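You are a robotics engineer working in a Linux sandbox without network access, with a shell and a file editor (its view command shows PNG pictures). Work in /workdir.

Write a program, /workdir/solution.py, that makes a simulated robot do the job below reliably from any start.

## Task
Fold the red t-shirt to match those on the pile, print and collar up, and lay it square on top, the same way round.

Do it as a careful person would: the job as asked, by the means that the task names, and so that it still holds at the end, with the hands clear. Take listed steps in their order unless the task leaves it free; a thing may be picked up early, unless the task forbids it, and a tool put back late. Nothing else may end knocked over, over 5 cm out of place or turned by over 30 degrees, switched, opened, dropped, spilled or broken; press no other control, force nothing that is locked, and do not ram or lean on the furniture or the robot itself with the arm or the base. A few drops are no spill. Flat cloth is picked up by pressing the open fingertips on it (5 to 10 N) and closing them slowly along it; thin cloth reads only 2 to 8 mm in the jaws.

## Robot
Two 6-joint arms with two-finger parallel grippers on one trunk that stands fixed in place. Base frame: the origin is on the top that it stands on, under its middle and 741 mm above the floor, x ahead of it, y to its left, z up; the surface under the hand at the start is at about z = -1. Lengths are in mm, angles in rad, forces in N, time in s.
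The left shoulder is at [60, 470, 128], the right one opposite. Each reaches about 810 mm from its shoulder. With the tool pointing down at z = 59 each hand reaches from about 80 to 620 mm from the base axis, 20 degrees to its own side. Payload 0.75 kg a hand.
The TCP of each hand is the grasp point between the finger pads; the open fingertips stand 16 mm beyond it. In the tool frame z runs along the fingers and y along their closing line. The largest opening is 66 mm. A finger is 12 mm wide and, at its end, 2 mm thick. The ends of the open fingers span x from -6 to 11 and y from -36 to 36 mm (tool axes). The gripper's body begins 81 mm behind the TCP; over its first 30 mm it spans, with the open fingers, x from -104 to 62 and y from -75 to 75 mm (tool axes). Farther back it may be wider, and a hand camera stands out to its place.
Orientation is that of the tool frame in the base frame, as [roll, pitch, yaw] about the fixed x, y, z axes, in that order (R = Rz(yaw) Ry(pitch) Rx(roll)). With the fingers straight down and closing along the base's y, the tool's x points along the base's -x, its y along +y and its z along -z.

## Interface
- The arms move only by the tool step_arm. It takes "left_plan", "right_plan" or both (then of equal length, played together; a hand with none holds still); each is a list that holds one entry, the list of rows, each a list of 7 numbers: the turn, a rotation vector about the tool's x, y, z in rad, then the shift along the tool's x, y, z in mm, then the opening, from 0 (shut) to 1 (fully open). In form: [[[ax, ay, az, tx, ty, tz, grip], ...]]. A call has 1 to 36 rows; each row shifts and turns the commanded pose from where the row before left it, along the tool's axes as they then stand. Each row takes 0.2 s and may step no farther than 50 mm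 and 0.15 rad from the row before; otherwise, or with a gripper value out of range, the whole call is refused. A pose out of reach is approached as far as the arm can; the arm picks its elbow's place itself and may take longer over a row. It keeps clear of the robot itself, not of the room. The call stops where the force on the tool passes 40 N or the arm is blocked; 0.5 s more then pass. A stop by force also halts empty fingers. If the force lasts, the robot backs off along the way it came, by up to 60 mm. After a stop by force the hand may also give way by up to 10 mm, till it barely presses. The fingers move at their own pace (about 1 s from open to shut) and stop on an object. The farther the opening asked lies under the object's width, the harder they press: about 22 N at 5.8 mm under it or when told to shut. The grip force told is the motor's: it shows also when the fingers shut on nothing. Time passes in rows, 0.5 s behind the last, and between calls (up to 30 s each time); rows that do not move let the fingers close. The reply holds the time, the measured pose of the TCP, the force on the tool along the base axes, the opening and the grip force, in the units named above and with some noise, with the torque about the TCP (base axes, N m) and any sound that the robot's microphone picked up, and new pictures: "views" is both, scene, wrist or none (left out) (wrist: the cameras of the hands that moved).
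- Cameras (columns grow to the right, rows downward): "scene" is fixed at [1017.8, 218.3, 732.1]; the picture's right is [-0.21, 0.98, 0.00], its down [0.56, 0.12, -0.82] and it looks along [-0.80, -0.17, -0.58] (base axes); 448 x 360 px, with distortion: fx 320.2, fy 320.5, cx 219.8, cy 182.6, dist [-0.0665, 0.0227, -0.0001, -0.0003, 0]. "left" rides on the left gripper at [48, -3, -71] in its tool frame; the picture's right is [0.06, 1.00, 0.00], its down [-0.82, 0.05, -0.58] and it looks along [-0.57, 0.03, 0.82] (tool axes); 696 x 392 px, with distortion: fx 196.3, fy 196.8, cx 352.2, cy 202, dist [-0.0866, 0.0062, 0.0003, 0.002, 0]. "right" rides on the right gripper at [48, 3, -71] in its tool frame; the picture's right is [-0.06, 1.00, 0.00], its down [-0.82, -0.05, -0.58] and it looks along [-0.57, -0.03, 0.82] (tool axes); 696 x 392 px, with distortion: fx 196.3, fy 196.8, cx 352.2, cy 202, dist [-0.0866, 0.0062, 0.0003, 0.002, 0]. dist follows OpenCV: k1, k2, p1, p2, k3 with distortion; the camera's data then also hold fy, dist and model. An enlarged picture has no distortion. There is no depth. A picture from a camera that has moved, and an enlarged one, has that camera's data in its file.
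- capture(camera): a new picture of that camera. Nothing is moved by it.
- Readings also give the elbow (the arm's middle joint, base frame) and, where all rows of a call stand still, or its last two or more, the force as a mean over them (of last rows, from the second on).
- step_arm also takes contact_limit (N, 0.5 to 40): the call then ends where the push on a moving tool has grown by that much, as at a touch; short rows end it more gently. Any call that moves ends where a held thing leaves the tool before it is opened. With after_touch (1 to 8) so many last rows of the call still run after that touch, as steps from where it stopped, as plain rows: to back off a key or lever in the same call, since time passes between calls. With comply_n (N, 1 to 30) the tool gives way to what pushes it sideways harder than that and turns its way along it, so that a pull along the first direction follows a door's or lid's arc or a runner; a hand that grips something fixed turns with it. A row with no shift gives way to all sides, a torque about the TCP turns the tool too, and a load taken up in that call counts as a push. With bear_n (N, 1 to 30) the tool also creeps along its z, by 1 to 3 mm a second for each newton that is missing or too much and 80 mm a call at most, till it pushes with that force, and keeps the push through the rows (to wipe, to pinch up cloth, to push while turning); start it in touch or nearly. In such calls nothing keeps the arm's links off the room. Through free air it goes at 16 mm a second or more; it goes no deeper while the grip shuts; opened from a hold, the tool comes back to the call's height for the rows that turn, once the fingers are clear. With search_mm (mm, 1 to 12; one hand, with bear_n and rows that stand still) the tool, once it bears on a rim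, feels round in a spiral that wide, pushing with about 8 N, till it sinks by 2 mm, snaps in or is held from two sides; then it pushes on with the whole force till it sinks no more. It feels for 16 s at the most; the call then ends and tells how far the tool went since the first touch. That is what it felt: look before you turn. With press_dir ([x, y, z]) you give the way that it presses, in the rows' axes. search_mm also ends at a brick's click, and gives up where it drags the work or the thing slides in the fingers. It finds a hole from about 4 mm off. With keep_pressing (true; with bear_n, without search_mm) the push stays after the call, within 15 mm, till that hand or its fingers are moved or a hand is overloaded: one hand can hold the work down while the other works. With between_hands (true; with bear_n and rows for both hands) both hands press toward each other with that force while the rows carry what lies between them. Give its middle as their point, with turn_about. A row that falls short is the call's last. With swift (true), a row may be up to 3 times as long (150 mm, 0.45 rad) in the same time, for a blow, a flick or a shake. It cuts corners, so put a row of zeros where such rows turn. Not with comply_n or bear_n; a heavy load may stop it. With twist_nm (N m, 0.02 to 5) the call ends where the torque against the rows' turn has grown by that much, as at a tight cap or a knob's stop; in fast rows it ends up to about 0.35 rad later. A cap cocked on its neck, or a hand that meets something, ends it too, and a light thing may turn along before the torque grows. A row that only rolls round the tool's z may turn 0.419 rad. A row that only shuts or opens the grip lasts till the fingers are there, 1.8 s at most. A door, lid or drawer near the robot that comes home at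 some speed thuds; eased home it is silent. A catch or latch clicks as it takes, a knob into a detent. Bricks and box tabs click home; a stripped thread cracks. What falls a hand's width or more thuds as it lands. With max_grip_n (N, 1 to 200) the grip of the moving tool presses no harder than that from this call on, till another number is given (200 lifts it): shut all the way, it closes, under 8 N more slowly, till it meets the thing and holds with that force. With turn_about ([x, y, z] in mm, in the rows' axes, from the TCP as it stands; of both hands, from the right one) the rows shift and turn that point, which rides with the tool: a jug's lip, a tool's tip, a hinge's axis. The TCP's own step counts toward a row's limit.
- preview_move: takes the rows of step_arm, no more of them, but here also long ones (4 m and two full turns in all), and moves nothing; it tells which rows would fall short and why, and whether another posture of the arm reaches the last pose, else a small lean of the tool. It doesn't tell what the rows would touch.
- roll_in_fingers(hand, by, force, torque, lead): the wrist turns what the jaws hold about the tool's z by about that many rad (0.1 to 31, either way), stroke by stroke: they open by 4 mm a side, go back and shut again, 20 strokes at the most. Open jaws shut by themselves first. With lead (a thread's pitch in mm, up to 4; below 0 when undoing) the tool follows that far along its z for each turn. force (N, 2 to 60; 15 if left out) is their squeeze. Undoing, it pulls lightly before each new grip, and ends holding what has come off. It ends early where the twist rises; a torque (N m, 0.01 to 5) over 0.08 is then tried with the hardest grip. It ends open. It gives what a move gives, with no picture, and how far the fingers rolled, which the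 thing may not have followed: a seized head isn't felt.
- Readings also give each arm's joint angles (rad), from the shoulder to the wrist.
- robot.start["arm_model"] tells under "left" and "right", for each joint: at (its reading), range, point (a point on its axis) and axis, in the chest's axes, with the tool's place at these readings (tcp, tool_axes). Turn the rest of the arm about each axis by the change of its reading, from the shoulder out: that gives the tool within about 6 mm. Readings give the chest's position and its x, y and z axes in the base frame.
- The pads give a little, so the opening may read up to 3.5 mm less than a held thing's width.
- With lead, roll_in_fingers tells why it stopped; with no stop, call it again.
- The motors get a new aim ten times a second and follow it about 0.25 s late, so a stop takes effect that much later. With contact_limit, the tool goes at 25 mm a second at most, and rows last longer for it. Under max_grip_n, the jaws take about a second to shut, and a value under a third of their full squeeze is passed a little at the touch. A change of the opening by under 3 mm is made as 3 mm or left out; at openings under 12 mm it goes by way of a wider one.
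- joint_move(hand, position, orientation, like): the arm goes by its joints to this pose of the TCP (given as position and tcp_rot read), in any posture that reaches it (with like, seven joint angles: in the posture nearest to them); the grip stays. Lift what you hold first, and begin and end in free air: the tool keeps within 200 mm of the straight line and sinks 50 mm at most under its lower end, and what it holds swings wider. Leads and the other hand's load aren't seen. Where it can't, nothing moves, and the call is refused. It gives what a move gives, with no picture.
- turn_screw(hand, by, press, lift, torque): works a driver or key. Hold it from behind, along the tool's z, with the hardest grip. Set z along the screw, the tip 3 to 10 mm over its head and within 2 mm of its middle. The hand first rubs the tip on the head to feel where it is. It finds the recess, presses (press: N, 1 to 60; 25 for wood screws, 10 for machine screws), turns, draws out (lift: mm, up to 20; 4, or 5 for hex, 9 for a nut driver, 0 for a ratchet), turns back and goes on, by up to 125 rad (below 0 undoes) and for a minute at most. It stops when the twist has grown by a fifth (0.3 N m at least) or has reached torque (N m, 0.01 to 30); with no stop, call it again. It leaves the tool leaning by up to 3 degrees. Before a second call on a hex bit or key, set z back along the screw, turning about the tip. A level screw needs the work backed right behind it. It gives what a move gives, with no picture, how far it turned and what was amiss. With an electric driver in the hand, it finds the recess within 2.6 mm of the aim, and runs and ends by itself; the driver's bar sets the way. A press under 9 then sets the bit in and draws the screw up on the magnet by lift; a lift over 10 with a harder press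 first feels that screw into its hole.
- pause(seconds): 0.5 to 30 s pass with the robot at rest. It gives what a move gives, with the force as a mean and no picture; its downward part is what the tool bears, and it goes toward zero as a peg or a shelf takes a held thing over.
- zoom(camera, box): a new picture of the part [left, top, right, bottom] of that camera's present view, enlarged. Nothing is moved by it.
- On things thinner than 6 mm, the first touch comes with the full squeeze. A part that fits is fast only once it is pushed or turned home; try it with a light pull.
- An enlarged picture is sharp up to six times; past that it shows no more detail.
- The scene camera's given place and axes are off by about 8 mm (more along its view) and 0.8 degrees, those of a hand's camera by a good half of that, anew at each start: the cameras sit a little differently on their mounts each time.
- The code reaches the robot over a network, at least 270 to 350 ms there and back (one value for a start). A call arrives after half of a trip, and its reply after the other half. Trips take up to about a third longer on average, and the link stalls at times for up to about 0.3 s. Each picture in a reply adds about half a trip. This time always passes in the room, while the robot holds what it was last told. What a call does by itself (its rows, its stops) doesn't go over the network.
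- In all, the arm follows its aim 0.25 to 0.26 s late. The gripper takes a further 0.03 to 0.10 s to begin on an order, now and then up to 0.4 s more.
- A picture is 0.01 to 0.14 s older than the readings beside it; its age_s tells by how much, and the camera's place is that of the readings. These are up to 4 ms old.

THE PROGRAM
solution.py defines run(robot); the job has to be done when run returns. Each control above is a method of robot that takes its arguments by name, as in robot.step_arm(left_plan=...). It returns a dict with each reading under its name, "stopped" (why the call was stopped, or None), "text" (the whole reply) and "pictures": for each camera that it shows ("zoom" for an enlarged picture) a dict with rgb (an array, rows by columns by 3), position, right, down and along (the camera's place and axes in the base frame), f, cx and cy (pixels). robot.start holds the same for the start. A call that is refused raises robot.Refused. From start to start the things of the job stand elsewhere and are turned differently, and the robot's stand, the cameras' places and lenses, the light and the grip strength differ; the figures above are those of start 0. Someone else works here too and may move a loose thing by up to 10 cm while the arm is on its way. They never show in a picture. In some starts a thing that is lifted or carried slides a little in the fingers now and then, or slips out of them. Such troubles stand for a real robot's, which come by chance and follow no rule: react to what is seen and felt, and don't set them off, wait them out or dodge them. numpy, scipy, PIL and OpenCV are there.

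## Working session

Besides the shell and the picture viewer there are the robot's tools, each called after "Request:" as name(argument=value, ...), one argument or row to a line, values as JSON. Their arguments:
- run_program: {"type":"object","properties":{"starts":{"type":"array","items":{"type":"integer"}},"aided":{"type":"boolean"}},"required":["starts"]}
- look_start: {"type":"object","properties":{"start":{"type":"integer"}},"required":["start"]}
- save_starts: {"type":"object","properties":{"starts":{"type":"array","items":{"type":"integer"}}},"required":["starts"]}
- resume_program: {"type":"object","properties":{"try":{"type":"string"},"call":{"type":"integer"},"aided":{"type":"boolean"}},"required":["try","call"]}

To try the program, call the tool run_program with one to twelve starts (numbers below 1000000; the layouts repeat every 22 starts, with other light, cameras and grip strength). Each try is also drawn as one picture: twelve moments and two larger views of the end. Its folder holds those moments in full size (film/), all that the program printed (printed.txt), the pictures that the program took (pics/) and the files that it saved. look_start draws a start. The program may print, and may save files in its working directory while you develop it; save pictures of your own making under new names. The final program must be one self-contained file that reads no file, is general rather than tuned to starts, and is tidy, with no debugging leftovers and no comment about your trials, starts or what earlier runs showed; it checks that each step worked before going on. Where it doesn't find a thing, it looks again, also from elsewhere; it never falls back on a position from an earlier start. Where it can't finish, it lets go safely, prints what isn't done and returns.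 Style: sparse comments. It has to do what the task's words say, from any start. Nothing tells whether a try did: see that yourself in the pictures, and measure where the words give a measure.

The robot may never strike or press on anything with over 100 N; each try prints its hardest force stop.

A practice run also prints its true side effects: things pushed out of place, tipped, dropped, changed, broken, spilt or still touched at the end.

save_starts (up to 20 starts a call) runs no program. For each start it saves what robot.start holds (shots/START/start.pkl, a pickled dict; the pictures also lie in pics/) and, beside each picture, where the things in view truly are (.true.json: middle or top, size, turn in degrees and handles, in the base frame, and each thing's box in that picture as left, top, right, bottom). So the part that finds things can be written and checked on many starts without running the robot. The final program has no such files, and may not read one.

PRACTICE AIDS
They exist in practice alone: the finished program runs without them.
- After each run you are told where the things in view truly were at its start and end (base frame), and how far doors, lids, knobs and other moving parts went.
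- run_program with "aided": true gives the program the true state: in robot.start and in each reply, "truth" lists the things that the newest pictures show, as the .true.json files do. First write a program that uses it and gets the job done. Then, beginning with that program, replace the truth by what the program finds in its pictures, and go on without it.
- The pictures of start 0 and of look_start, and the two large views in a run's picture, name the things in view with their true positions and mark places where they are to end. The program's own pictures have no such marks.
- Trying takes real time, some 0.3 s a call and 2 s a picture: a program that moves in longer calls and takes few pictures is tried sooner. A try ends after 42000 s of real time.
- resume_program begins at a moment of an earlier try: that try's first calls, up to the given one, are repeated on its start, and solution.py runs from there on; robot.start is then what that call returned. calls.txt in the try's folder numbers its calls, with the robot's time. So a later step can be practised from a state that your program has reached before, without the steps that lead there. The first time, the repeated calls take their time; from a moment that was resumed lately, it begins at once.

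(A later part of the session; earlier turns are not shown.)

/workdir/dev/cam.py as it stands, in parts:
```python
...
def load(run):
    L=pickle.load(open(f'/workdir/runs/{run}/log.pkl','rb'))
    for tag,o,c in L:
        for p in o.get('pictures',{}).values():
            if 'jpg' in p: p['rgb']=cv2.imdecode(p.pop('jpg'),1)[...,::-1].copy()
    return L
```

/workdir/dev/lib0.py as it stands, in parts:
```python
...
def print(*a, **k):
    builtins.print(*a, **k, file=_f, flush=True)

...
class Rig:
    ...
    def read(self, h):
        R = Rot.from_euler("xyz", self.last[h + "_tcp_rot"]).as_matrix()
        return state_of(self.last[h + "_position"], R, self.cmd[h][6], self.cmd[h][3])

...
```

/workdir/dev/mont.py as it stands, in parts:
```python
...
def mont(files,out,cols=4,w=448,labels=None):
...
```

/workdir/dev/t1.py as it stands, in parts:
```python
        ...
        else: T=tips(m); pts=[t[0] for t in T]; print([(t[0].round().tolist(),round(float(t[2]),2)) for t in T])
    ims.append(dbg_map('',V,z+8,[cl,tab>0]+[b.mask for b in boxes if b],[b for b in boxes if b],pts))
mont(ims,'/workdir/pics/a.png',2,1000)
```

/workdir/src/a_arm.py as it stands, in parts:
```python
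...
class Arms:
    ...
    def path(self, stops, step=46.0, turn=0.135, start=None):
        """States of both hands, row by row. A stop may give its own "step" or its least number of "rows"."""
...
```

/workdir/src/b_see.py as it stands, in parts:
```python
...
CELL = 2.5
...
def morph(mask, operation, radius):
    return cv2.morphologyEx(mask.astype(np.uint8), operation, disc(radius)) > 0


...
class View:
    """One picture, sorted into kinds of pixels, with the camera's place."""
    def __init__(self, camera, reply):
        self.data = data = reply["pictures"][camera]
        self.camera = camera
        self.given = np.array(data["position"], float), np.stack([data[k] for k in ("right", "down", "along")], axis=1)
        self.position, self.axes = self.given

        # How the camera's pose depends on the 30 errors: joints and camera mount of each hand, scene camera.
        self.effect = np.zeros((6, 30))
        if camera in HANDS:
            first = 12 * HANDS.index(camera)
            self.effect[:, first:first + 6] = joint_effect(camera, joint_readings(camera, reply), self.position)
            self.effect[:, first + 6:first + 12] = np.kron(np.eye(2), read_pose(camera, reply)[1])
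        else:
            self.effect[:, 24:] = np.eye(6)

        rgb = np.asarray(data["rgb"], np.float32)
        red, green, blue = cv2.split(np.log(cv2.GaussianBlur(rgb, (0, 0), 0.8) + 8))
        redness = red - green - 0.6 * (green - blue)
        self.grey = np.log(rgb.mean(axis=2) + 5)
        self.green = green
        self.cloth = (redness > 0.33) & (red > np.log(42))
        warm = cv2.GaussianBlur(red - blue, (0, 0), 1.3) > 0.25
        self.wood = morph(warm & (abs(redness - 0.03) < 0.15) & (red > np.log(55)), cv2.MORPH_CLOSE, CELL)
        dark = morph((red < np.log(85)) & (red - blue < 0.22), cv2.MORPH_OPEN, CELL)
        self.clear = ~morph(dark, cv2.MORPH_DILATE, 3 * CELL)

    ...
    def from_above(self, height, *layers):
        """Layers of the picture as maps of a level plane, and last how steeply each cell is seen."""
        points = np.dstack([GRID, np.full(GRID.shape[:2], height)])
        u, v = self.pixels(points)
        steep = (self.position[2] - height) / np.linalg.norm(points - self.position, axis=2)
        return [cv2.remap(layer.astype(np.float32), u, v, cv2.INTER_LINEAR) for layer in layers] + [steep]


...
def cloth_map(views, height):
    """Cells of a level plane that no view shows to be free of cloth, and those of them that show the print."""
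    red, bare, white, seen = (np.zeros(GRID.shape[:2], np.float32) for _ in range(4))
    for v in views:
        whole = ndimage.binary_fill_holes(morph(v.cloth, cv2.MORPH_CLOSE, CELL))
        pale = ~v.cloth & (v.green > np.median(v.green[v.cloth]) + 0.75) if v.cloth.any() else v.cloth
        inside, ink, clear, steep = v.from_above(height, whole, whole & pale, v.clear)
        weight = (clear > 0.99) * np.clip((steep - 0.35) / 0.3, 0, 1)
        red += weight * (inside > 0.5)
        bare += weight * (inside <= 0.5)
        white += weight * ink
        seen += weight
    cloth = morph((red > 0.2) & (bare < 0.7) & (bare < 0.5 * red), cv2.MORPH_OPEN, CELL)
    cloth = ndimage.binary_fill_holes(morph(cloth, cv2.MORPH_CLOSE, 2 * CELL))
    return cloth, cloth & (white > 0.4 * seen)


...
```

View /workdir/start0/pics/000_scene.png

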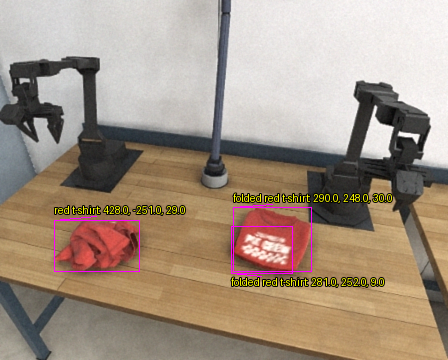

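```bash
cd /workdir; ls runs/006_start10 runs/006_start10/film; cat dev/e2.py; cat dev/mont.py; cat dev/cam.py; cat runs/006_start10/calls.txt | head -50; python3 - <<'E'
import json
print(json.dumps(json.load(open('/workdir/shots/0/pics/000_scene.true.json')),indent=0)[:3000])
E
ls shots/0 shots/0/pics
```

```text
runs/006_start10:
calls.txt
film
film.png
log.pkl
pics
printed.txt
solution.py
verbose.txt

runs/006_start10/film:
00_0s.png
01_10s.png
02_19s.png
03_23s.png
04_31s.png
05_38s.png
06_49s.png
07_60s.png
08_68s.png
09_73s.png
10_85s.png
11_91s.png

def run(robot):
    import os
    say("clock", time.time(), os.getcwd(), os.cpu_count())
    g = Rig(robot)
    g.note("start", robot.start)
    s = g.shirt()
    sg = {"left": 1, "right": -1}
    def sym(x, y, z, yaw, lean=None, dy=0):
        return {h: pose(h, [x, sg[h] * y + dy, z], sg[h] * np.radians(yaw), lean) for h in HANDS}
    g.move(sym(250, 560, 280, 0), views="both", tag="park")
    for b in ([0, 100, 224, 280], [224, 100, 448, 280], [0, 180, 224, 360], [224, 180, 448, 360], [112, 140, 336, 320]):
        g.snap("scene", b)
    for a in [(250, 300, 300, 0), (250, 300, 300, -40), (250, 300, 300, 60), (400, 300, 300, 0), (400, 300, 150, 0), (520, 300, 200, 0),
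              (350, 250, 300, 0, None, -150), (350, 250, 200, 0, None, -250), (350, 250, 200, 90, None, -250), (250, 200, 170, 90, None, -300),
              (450, 200, 170, 90, None, -250), (350, 250, 300, 90, None, 150), (350, 250, 200, 90, None, 250), (350, 250, 200, 0, None, 250),
              (350, 200, 420, 0, 0.6), (300, 200, 420, 120, 0.6), (300, 200, 300, 120), (250, 300, 300, 0)]:
        g.move(sym(*a), views="both", tag="cal")
    s = g.shirt()
    c = np.array(s["centre"]); k = np.array(s["corners"]); oc = np.array(s["own_corners"])
    z0 = oc[:, 2].min() - 2
    pts = {"right": k[0], "left": k[1]}
    yaw = {}
    for h in HANDS:
        d = (c - pts[h])[:2]; d /= np.linalg.norm(d)
        pts[h] = np.array([*(pts[h][:2] + 22 * d), z0])
        yaw[h] = np.arctan2(-d[1], -d[0])
    print(pts, yaw)
    up = lambda z: np.array([0, 0, z])
    g.move({h: pose(h, pts[h] + up(120), yaw[h], grip=0.9) for h in HANDS}, views="both", tag="above")
    g.move({h: pose(h, pts[h] + up(30), yaw[h]) for h in HANDS}, {**{h: pose(h, pts[h] + up(10), yaw[h]) for h in HANDS}, "step": 12}, views="both", tag="down")
    g.move({h: g.shifted(h, grip=0) for h in HANDS}, views="both", tag="shut")
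    g.move({h: pose(h, pts[h] + up(200), yaw[h]) for h in HANDS}, views="both", tag="lift")
    y0 = -60
    def both(x, half, z): return {h: pose(h, [x, y0 + sg[h] * half, z], sg[h] * np.pi / 2) for h in HANDS}
    g.move(both(330, 150, 380), both(330, 215, 500), views="both", tag="high")
    g.move(both(330, 240, 500), views="both", tag="spread")
    g.move(both(110, 240, 480), views="both", tag="back")
    g.move(both(110, 240, 400), both(170, 240, 300), both(480, 240, 60), both(500, 240, 30), views="both", tag="lay")
    g.move({h: g.shifted(h, grip=0.6) for h in HANDS}, {h: g.shifted(h, (0, sg[h] * 40, 60)) for h in HANDS}, sym(400, 250, 300, 0, None, -60), views="both", tag="off")
    g.move(sym(250, 200, 330, 0, None, -60), views="both", tag="look")
    g.move(sym(250, 560, 280, 0), views="both", tag="park")
    say(g.shirt()["lies_open"])
    g.save()
    say("clock", time.time())
import sys,cv2,numpy as np,glob,os
def mont(files,out,cols=4,w=448,labels=None):
    ims=[]
    for i,f in enumerate(files):
        m=cv2.imread(f) if isinstance(f,str) else f
        m=cv2.resize(m,(w,int(m.shape[0]*w/m.shape[1])),interpolation=cv2.INTER_AREA if m.shape[1]>w else cv2.INTER_CUBIC)
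        t=labels[i] if labels else ((f.split('/')[-3][4:]+' '+os.path.basename(f)[:-4]) if isinstance(f,str) else '')
        cv2.putText(m,t,(3,14),0,0.45,(0,0,0),3);cv2.putText(m,t,(3,14),0,0.45,(0,255,255),1)
        ims.append(m)
    rows=[]
    for i in range(0,len(ims),cols):
        r=ims[i:i+cols]; h=max(m.shape[0] for m in r)
        r=[np.pad(m,((0,h-m.shape[0]),(0,0),(0,0))) for m in r]+[np.zeros((h,w,3),np.uint8)]*(cols-len(r))
        rows.append(np.hstack(r))
    cv2.imwrite(out,np.vstack(rows))
if __name__=='__main__':
    mont(sys.argv[4:],sys.argv[1],int(sys.argv[2]),int(sys.argv[3]))
import numpy as np, cv2
def proj(p, P):
    P=np.asarray(P,float)-p['position']
    z=P@np.asarray(p['along']); x=P@np.asarray(p['right'])/np.maximum(z,1e-3); y=P@np.asarray(p['down'])/np.maximum(z,1e-3)
    k1,k2,p1,p2,k3=p.get('dist',np.zeros(5))
    r2=x*x+y*y; s=1+k1*r2+k2*r2*r2+k3*r2**3
    xd=x*s+2*p1*x*y+p2*(r2+2*x*x); yd=y*s+p1*(r2+2*y*y)+2*p2*x*y
    u=p['f']*xd+p['cx']; v=p.get('fy',p['f'])*yd+p['cy']
    bad=(z<1)|(r2>9)
    return np.where(bad,-1e4,u),np.where(bad,-1e4,v)
def top(p,z=0,res=2.0,xr=(-250,750),yr=(-800,800)):
    xs=np.arange(xr[0],xr[1],res); ys=np.arange(yr[0],yr[1],res)
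    X,Y=np.meshgrid(xs,ys,indexing='ij')
    u,v=proj(p,np.stack([X,Y,np.full_like(X,z)],-1))
    return cv2.remap(p['rgb'],u.astype(np.float32),v.astype(np.float32),cv2.INTER_LINEAR)
def grid(im,res=2.0,xr=(-250,750),yr=(-800,800),step=100):
    im=im.copy()
    for x in range(int(np.ceil(xr[0]/step)*step),xr[1],step):
        for y in range(int(np.ceil(yr[0]/step)*step),yr[1],step):
            c=(int((y-yr[0])/res),int((x-xr[0])/res))
            cv2.drawMarker(im,c,(0,255,0) if (x and y) else (0,0,255),cv2.MARKER_CROSS,5,1)
    return im
import pickle
def load(run):
    L=pickle.load(open(f'/workdir/runs/{run}/log.pkl','rb'))
    for tag,o,c in L:
        for p in o.get('pictures',{}).values():
            if 'jpg' in p: p['rgb']=cv2.imdecode(p.pop('jpg'),1)[...,::-1].copy()
    return L
1 2.9 s step_arm
2 3.7 s zoom
3 4.1 s zoom
4 4.6 s zoom
5 5.0 s zoom
6 5.5 s zoom
7 7.6 s step_arm
8 9.9 s step_arm
9 13.8 s step_arm
10 16.7 s step_arm
11 18.8 s step_arm
12 20.6 s step_arm
13 23.1 s step_arm
14 25.0 s step_arm
15 28.6 s step_arm
16 30.7 s step_arm
17 33.0 s step_arm
18 36.3 s step_arm
19 38.2 s step_arm
20 41.9 s step_arm
21 44.8 s step_arm
22 49.2 s step_arm
23 51.5 s step_arm
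24 55.7 s step_arm
25 59.6 s step_arm
26 62.2 s step_arm
27 65.5 s step_arm
28 67.7 s step_arm
29 71.2 s step_arm
30 72.7 s step_arm
31 75.0 s step_arm
32 79.5 s step_arm
33 85.5 s step_arm
34 87.5 s step_arm
35 90.6 s step_arm
{
"time_s": 0.0,
"things": [
{
"name": "red t-shirt",
"centre": [
428.0,
-251.0,
29.0
],
"corners": [
[
515.0,
-352.0,
14.0
],
[
445.0,
-146.0,
12.0
],
[
318.0,
-208.0,
5.0
],
[
421.0,
-351.0,
8.0
]
],
"top_z": 87.0,
"own_corners": [
[
504.0,
-277.0,
0.0
],
[
441.0,
-223.0,
3.0
],
[
446.0,
-166.0,
0.0
],
[
477.0,
-344.0,
0.0
]
],
"lies_open": 0.18,
"neck": [
331.0,
-220.0,
8.0
],
"box": [
54,
220,
139,
271
]
},
{
"name": "folded red t-shirt",
"centre": [
290.0,
248.0,
30.0
],
"size": [
215.0,
244.0,
21.0
],
"yaw": 80.0,
"tilt": 0,
"foot_top_z": [
19.0,
40.0
],
"box": [
233,
207,
311,
271
]
},
{
"name": "folded red t-shirt",
"centre": [
281.0,
252.0,
9.0
],
"size": [
215.0,
244.0,
21.0
],
"yaw": 77.0,
"tilt": 0,
"foot_top_z": [
-3.0,
21.0
],
"box": [
231,
226,
292,
273
]
}
]
}
shots/0:
pics
start.pkl

shots/0/pics:
000_left.json
000_left.png
000_left.true.json
000_right.json
000_right.png
000_right.true.json
000_scene.json
000_scene.png
000_scene.true.json
```

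View /workdir/runs/006_start10/film.png

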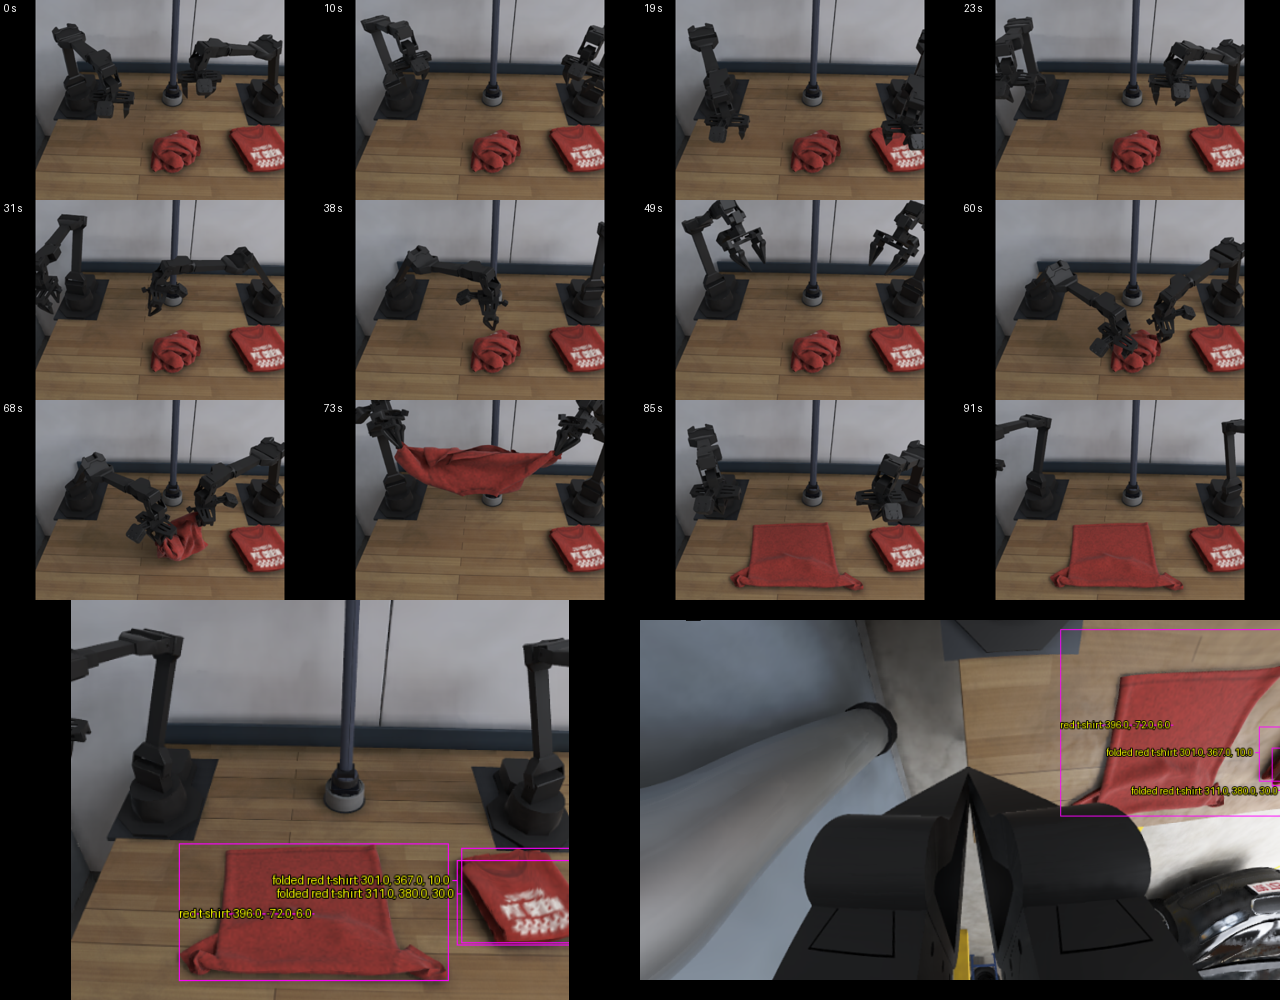

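View /workdir/runs/006_start2/film.png

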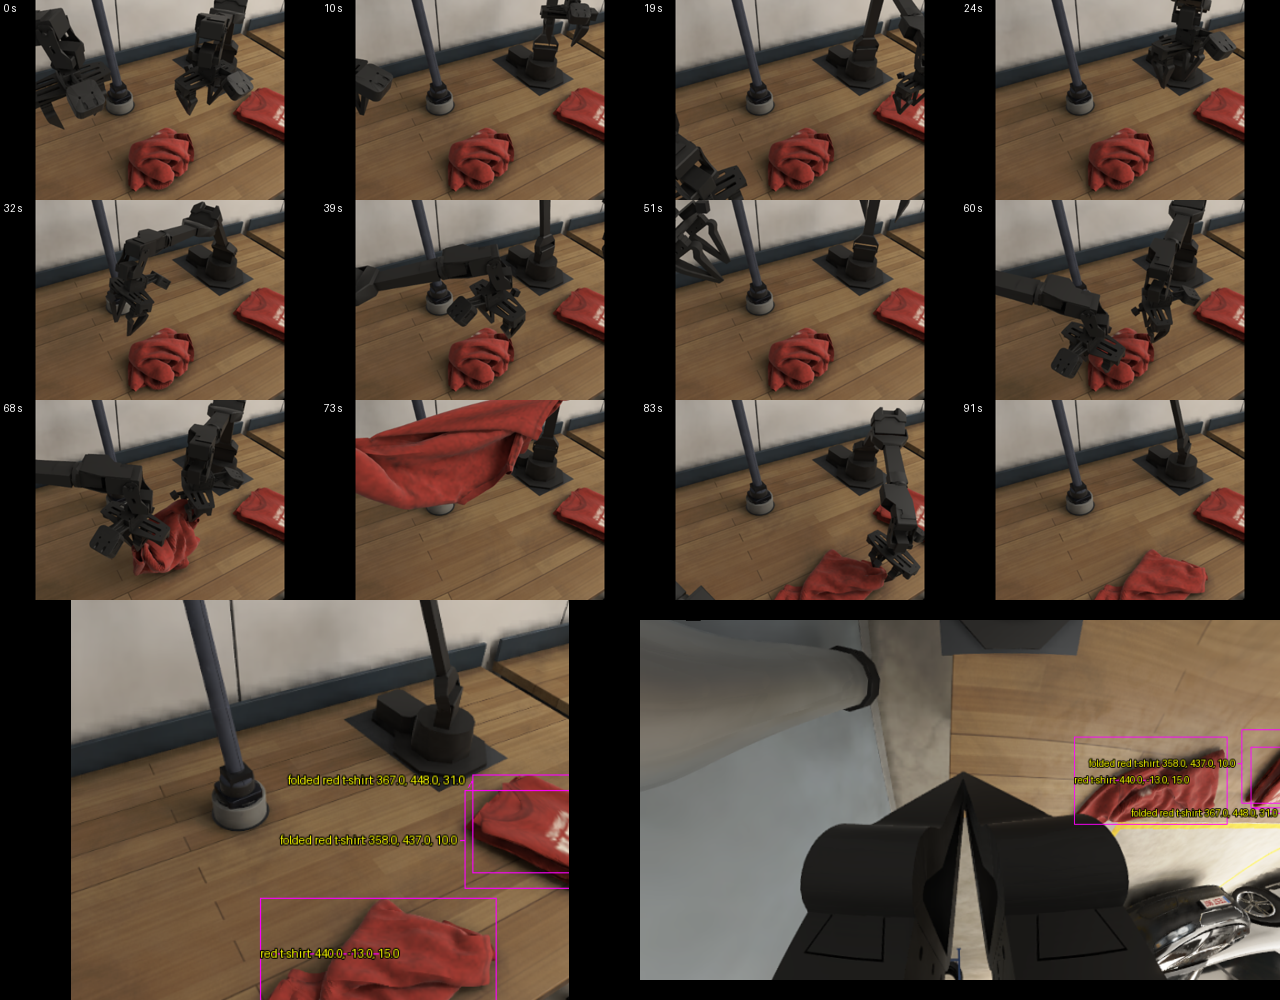

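```bash
cd /workdir; python3 - <<'E'
import json,glob
for s in range(22):
    T={}
    for f in glob.glob(f'shots/{s}/pics/*.true.json'):
        for t in json.load(open(f))['things']:
            T[(t['name'],tuple(t['centre']))]=t
    h=[t for t in T.values() if t['name']=='red t-shirt']; p=sorted([t for t in T.values() if 'folded' in t['name']],key=lambda t:-t['centre'][2])
    print(s,[t['centre'] for t in h],[(t['centre'],t['yaw']) for t in p][:2],[t['name'] for t in T.values() if 'shirt' not in t['name']])
E
cat > dev/t2.py <<'E'
import sys; sys.path.insert(0,'/workdir/dev')
exec(open('/workdir/src/a_arm.py').read()+open('/workdir/src/b_see.py').read()+open('/workdir/src/z_dbg.py').read())
from cam import load
from mont import mont
ims=[]
for s in (54,17,8,2):
    L=load(f'006_start{s}')
    for i in (8,12,20):
        v=View('left',L[i][1]); rgb=v.data['rgb'][...,::-1]
        r,g,b=cv2.split(np.log(cv2.GaussianBlur(v.data['rgb'].astype(np.float32),(0,0),.8)+8))
        print(s,i,'wood gb',np.percentile((g-b)[v.wood],[1,10,50,90]).round(2),'cloth gb',np.percentile((g-b)[v.cloth],[10,50,90]).round(2))
        ims.append(rgb[:230].copy())
mont(ims,'/workdir/pics/a.png',3,660)
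E
python3 dev/t2.py
```

```text
0 [[428.0, -251.0, 29.0]] [([290.0, 248.0, 30.0], 80.0), ([281.0, 252.0, 9.0], 77.0)] []
1 [[323.0, -238.0, 28.0]] [([181.0, 214.0, 29.0], 102.0), ([170.0, 204.0, 8.0], 99.0)] []
2 [[293.0, -14.0, 30.0]] [([367.0, 448.0, 31.0], 106.0), ([358.0, 437.0, 10.0], 103.0)] []
3 [[319.0, -258.0, 21.0]] [([402.0, 345.0, 22.0], 113.0), ([394.0, 337.0, 1.0], 111.0)] []
4 [[364.0, -283.0, 21.0]] [([322.0, 112.0, 22.0], 86.0), ([312.0, 115.0, 1.0], 83.0)] []
5 [[278.0, -218.0, 27.0]] [([262.0, 222.0, 28.0], 97.0), ([250.0, 214.0, 7.0], 95.0)] []
6 [[352.0, -207.0, 21.0]] [([243.0, 210.0, 22.0], 118.0), ([236.0, 201.0, 1.0], 116.0)] []
7 [[287.0, -250.0, 24.0]] [([306.0, 176.0, 26.0], 107.0), ([296.0, 164.0, 5.0], 105.0)] []
8 [[250.0, -8.0, 24.0]] [([367.0, 366.0, 25.0], 66.0), ([357.0, 366.0, 4.0], 64.0)] []
9 [[117.0, 153.0, 22.0]] [([219.0, -259.0, 24.0], -104.0), ([229.0, -260.0, 3.0], -106.0)] []
10 [[341.0, 15.0, 29.0]] [([311.0, 380.0, 30.0], 103.0), ([301.0, 367.0, 10.0], 100.0)] []
11 [[294.0, -264.0, 26.0]] [([288.0, 246.0, 28.0], 92.0), ([279.0, 244.0, 7.0], 89.0)] []
12 [[345.0, -324.0, 22.0]] [([349.0, 141.0, 23.0], 87.0), ([340.0, 140.0, 2.0], 85.0)] []
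13 [[127.0, 137.0, 24.0]] [([155.0, -247.0, 25.0], -125.0), ([165.0, -245.0, 4.0], -127.0)] []
14 [[228.0, -171.0, 21.0]] [([230.0, 196.0, 22.0], 60.0), ([220.0, 193.0, 2.0], 57.0)] []
15 [[323.0, -111.0, 27.0]] [([395.0, 464.0, 28.0], 88.0), ([386.0, 462.0, 7.0], 86.0)] []
16 [[402.0, -169.0, 26.0]] [([349.0, 290.0, 27.0], 67.0), ([339.0, 287.0, 6.0], 64.0)] []
17 [[269.0, -83.0, 28.0]] [([337.0, 330.0, 29.0], 67.0), ([327.0, 330.0, 8.0], 64.0)] []
18 [[410.0, -240.0, 22.0]] [([294.0, 278.0, 23.0], 107.0), ([284.0, 264.0, 2.0], 105.0)] []
19 [[260.0, -254.0, 25.0]] [([285.0, 202.0, 26.0], 120.0), ([279.0, 194.0, 5.0], 117.0)] []
20 [[294.0, -167.0, 23.0]] [([272.0, 302.0, 24.0], 82.0), ([262.0, 306.0, 3.0], 80.0)] []
21 [[387.0, -104.0, 28.0]] [([314.0, 346.0, 29.0], 118.0), ([308.0, 338.0, 8.0], 116.0)] []
54 8 wood gb [0.14 0.16 0.27 0.31] cloth gb [0.06 0.1  0.12]
54 12 wood gb [0.14 0.18 0.26 0.31] cloth gb [0.05 0.08 0.11]
54 20 wood gb [0.14 0.18 0.24 0.31] cloth gb [0.04 0.08 0.11]
17 8 wood gb [0.14 0.16 0.3  0.34] cloth gb [0.08 0.11 0.13]
17 12 wood gb [0.11 0.17 0.27 0.36] cloth gb [0.08 0.11 0.14]
17 20 wood gb [0.08 0.17 0.25 0.33] cloth gb [0.08 0.11 0.13]
8 8 wood gb [0.15 0.18 0.3  0.34] cloth gb [0.1  0.13 0.15]
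8 12 wood gb [0.07 0.19 0.29 0.36] cloth gb [0.1  0.13 0.14]
8 20 wood gb [0.11 0.19 0.28 0.34] cloth gb [0.09 0.12 0.14]
2 8 wood gb [0.11 0.22 0.34 0.38] cloth gb [0.15 0.17 0.19]
2 12 wood gb [0.11 0.2  0.34 0.39] cloth gb [0.14 0.16 0.2 ]
2 20 wood gb [0.11 0.22 0.32 0.38] cloth gb [0.14 0.18 0.19]
```

View /workdir/pics/a.png

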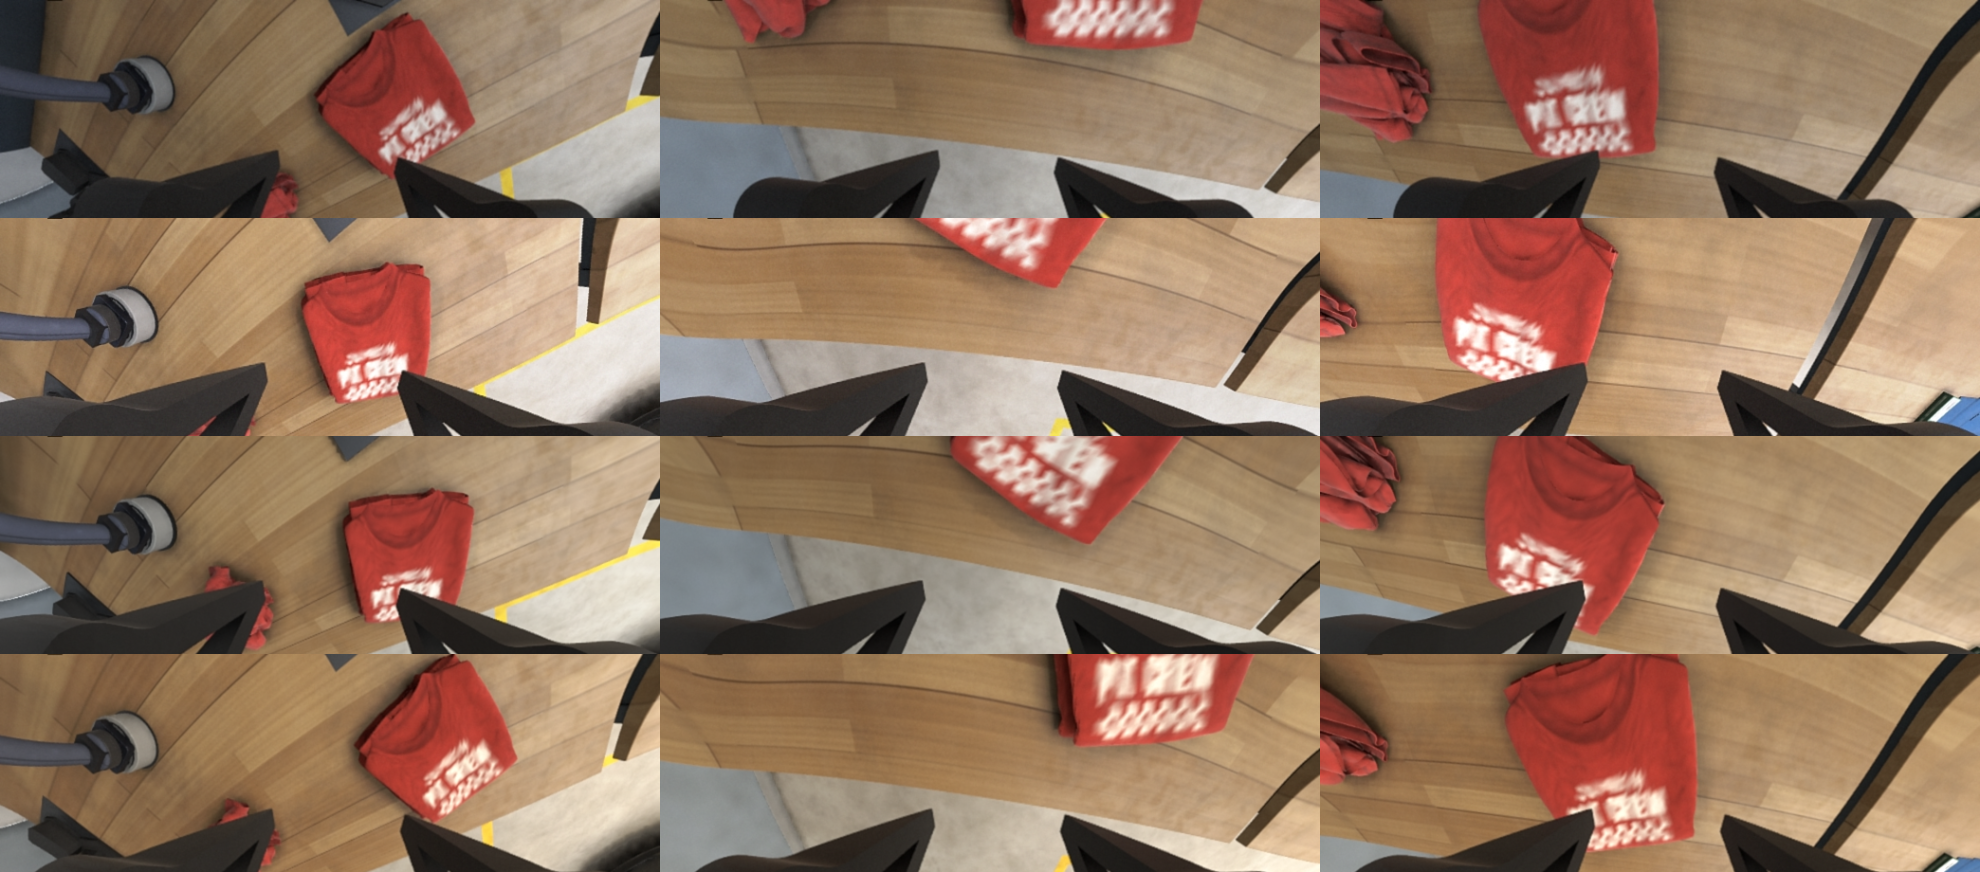

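```bash
cd /workdir; python3 - <<'E'
s=open('src/b_see.py').read()
s=s.replace('''        self.cloth = (redness > 0.33) & (red > np.log(42))
        warm = cv2.GaussianBlur(red - blue, (0, 0), 1.3) > 0.25
        self.wood = morph(warm & (abs(redness - 0.03) < 0.15) & (red > np.log(55)), cv2.MORPH_CLOSE, CELL)
''','''        self.cloth = self.ink = dyed = morph((redness > 0.33) & (red > np.log(42)), cv2.MORPH_OPEN, CELL)
        if dyed.any():
            pale = ~dyed & (green > np.median(green[dyed]) + 0.35) & (green - blue < np.median((green - blue)[dyed]) + 0.04)
            self.ink = pale & morph(dyed, cv2.MORPH_CLOSE, 14 * CELL)
            self.cloth = ndimage.binary_fill_holes(morph(dyed | self.ink, cv2.MORPH_CLOSE, CELL))
        warm = cv2.GaussianBlur(red - blue, (0, 0), 1.3) > 0.25
        self.wood = morph(warm & (abs(redness - 0.03) < 0.15) & (red > np.log(55)), cv2.MORPH_CLOSE, CELL) & ~self.cloth
''')
s=s.replace('''        whole = ndimage.binary_fill_holes(morph(v.cloth, cv2.MORPH_CLOSE, CELL))
        pale = ~v.cloth & (v.green > np.median(v.green[v.cloth]) + 0.75) if v.cloth.any() else v.cloth
        inside, ink, clear, steep = v.from_above(height, whole, whole & pale, v.clear)
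''','''        inside, ink, clear, steep = v.from_above(height, v.cloth, v.ink, v.clear)
''')
open('src/b_see.py','w').write(s)
E
sed -i 's/\[cl,tab>0\]+/[cl,ink]+/' dev/t1.py; python3 dev/t1.py
```

```text
calibration 1942 [0.9 1.7 3.4] 0.4
calibration 2127 [0.8 1.4 2.4] 0.0
calibration 2078 [0.8 1.5 2.5] -0.6
time 3.8857808113098145 true z 0.0
time 7.874443054199219
[305. 379.] -169.0 202 211 39.38126621853818 7643.75 [ -1. -56.] [([311.0, 380.0, 31.0], 103.0, [20.0, 41.0])]
[([230.0, 35.0], 0.27), ([438.0, -70.0], 0.28), ([440.0, 20.0], 0.34), ([320.0, 118.0], 0.35), ([290.0, -52.0], 0.41)]
calibration 2419 [2.1 3.9 7.2] -4.7
calibration 2419 [2.1 3.6 5.8] -4.7
calibration 2244 [2.  3.4 5.2] -4.7
time 4.123342275619507 true z -2.0
time 7.547254800796509
[329. 334.] 155.0 201 204 35.27528343245422 5862.5 [  4. -57.] [([337.0, 330.0, 29.0], 67.0, [19.0, 39.0])]
[([182.0, -5.0], 0.28), ([288.0, -210.0], 0.31), ([302.0, 12.0], 0.34), ([182.0, -125.0], 0.36), ([350.0, -125.0], 0.39)]
calibration 2093 [0.9 1.7 3.7] -3.9
calibration 2497 [0.7 1.4 2.6] -4.1
calibration 2467 [0.6 1.3 2.6] -3.9
time 4.135119199752808 true z -6.0
time 7.5728161334991455
[369. 363.] 153.0 207 219 34.05105008638383 9062.5 [  5. -55.] [([367.0, 366.0, 25.0], 66.0, [15.0, 36.0])]
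[([145.0, 38.0], 0.28), ([335.0, -108.0], 0.29), ([350.0, -25.0], 0.35), ([242.0, 95.0], 0.36), ([192.0, -75.0], 0.41), ([320.0, 40.0], 0.41)]
calibration 2834 [0.8 1.5 3.3] -0.4
calibration 2855 [0.6 1.1 2.3] -0.5
calibration 2798 [0.6 1.1 2.2] -0.6
time 4.630654811859131 true z 0.0
time 8.226531267166138
[368. 447.] -169.0 205 217 37.36005798909395 8731.25 [  7. -58.] [([367.0, 448.0, 31.0], 106.0, [21.0, 41.0])]
[([205.0, 60.0], 0.27), ([332.0, -138.0], 0.3), ([220.0, -68.0], 0.32), ([328.0, 88.0], 0.33), ([382.0, -58.0], 0.38)]
```

View /workdir/pics/a.png

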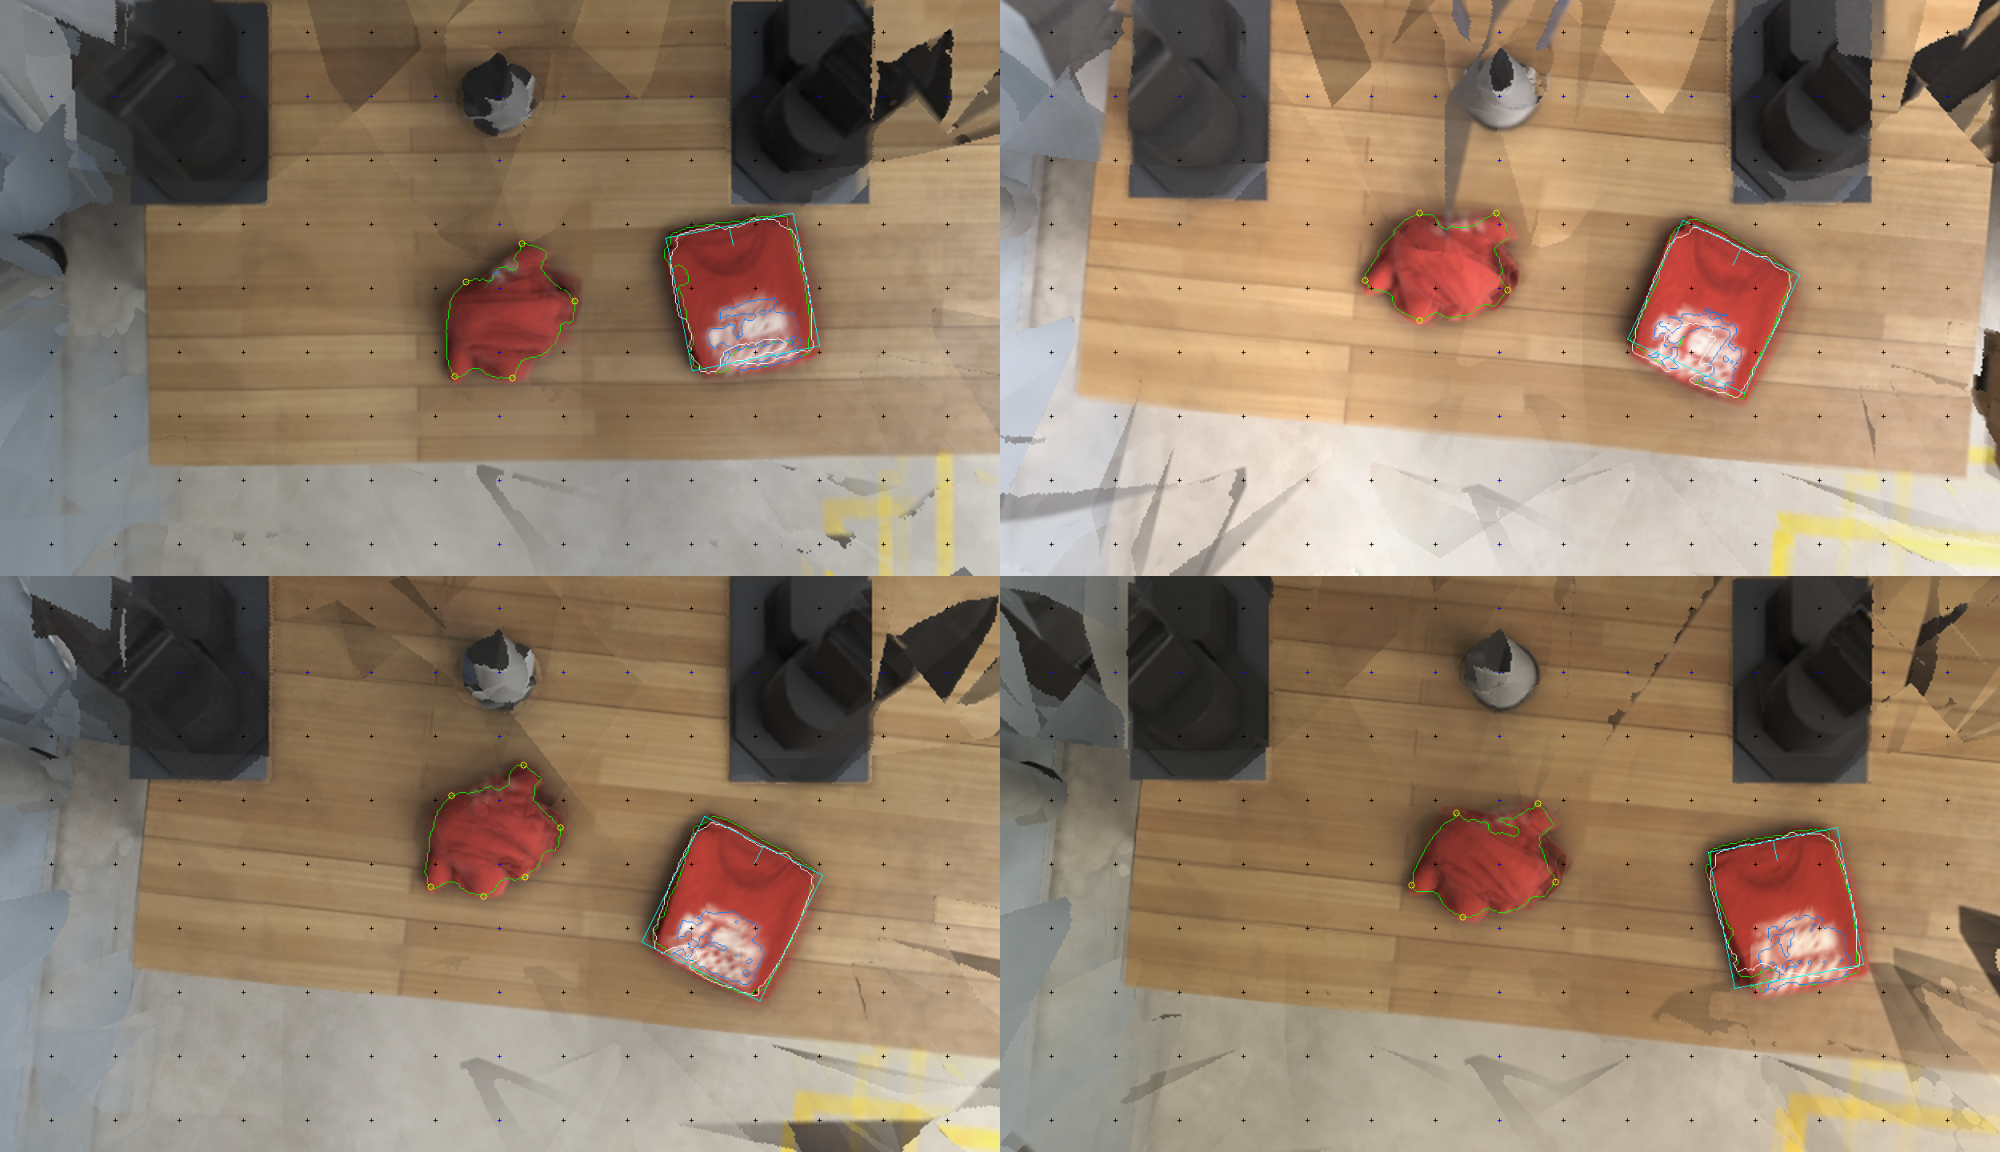

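```bash
cd /workdir; cat > dev/t2.py <<'E'
import sys; sys.path.insert(0,'/workdir/dev')
exec(open('/workdir/src/a_arm.py').read()+open('/workdir/src/b_see.py').read()+open('/workdir/src/z_dbg.py').read())
from cam import load
from mont import mont
ims=[]
def show(v):
    rgb=v.data['rgb'][...,::-1].copy()
    rgb[~v.clear]=rgb[~v.clear]//2+np.array([60,0,0],np.uint8)
    for m,c in ((v.cloth,(0,255,0)),(v.ink,(255,128,0))):
        cv2.drawContours(rgb,cv2.findContours(m.astype(np.uint8),cv2.RETR_LIST,cv2.CHAIN_APPROX_NONE)[0],-1,c,1)
    return rgb
for s in (54,17,2):
    L=load(f'006_start{s}')
    for i in (9,12,15,17,20,22):
        ims.append(show(View('left',L[i][1]))[:250])
mont(ims,'/workdir/pics/a.png',3,660)
E
python3 dev/t2.py
```

```text
(no output)
```

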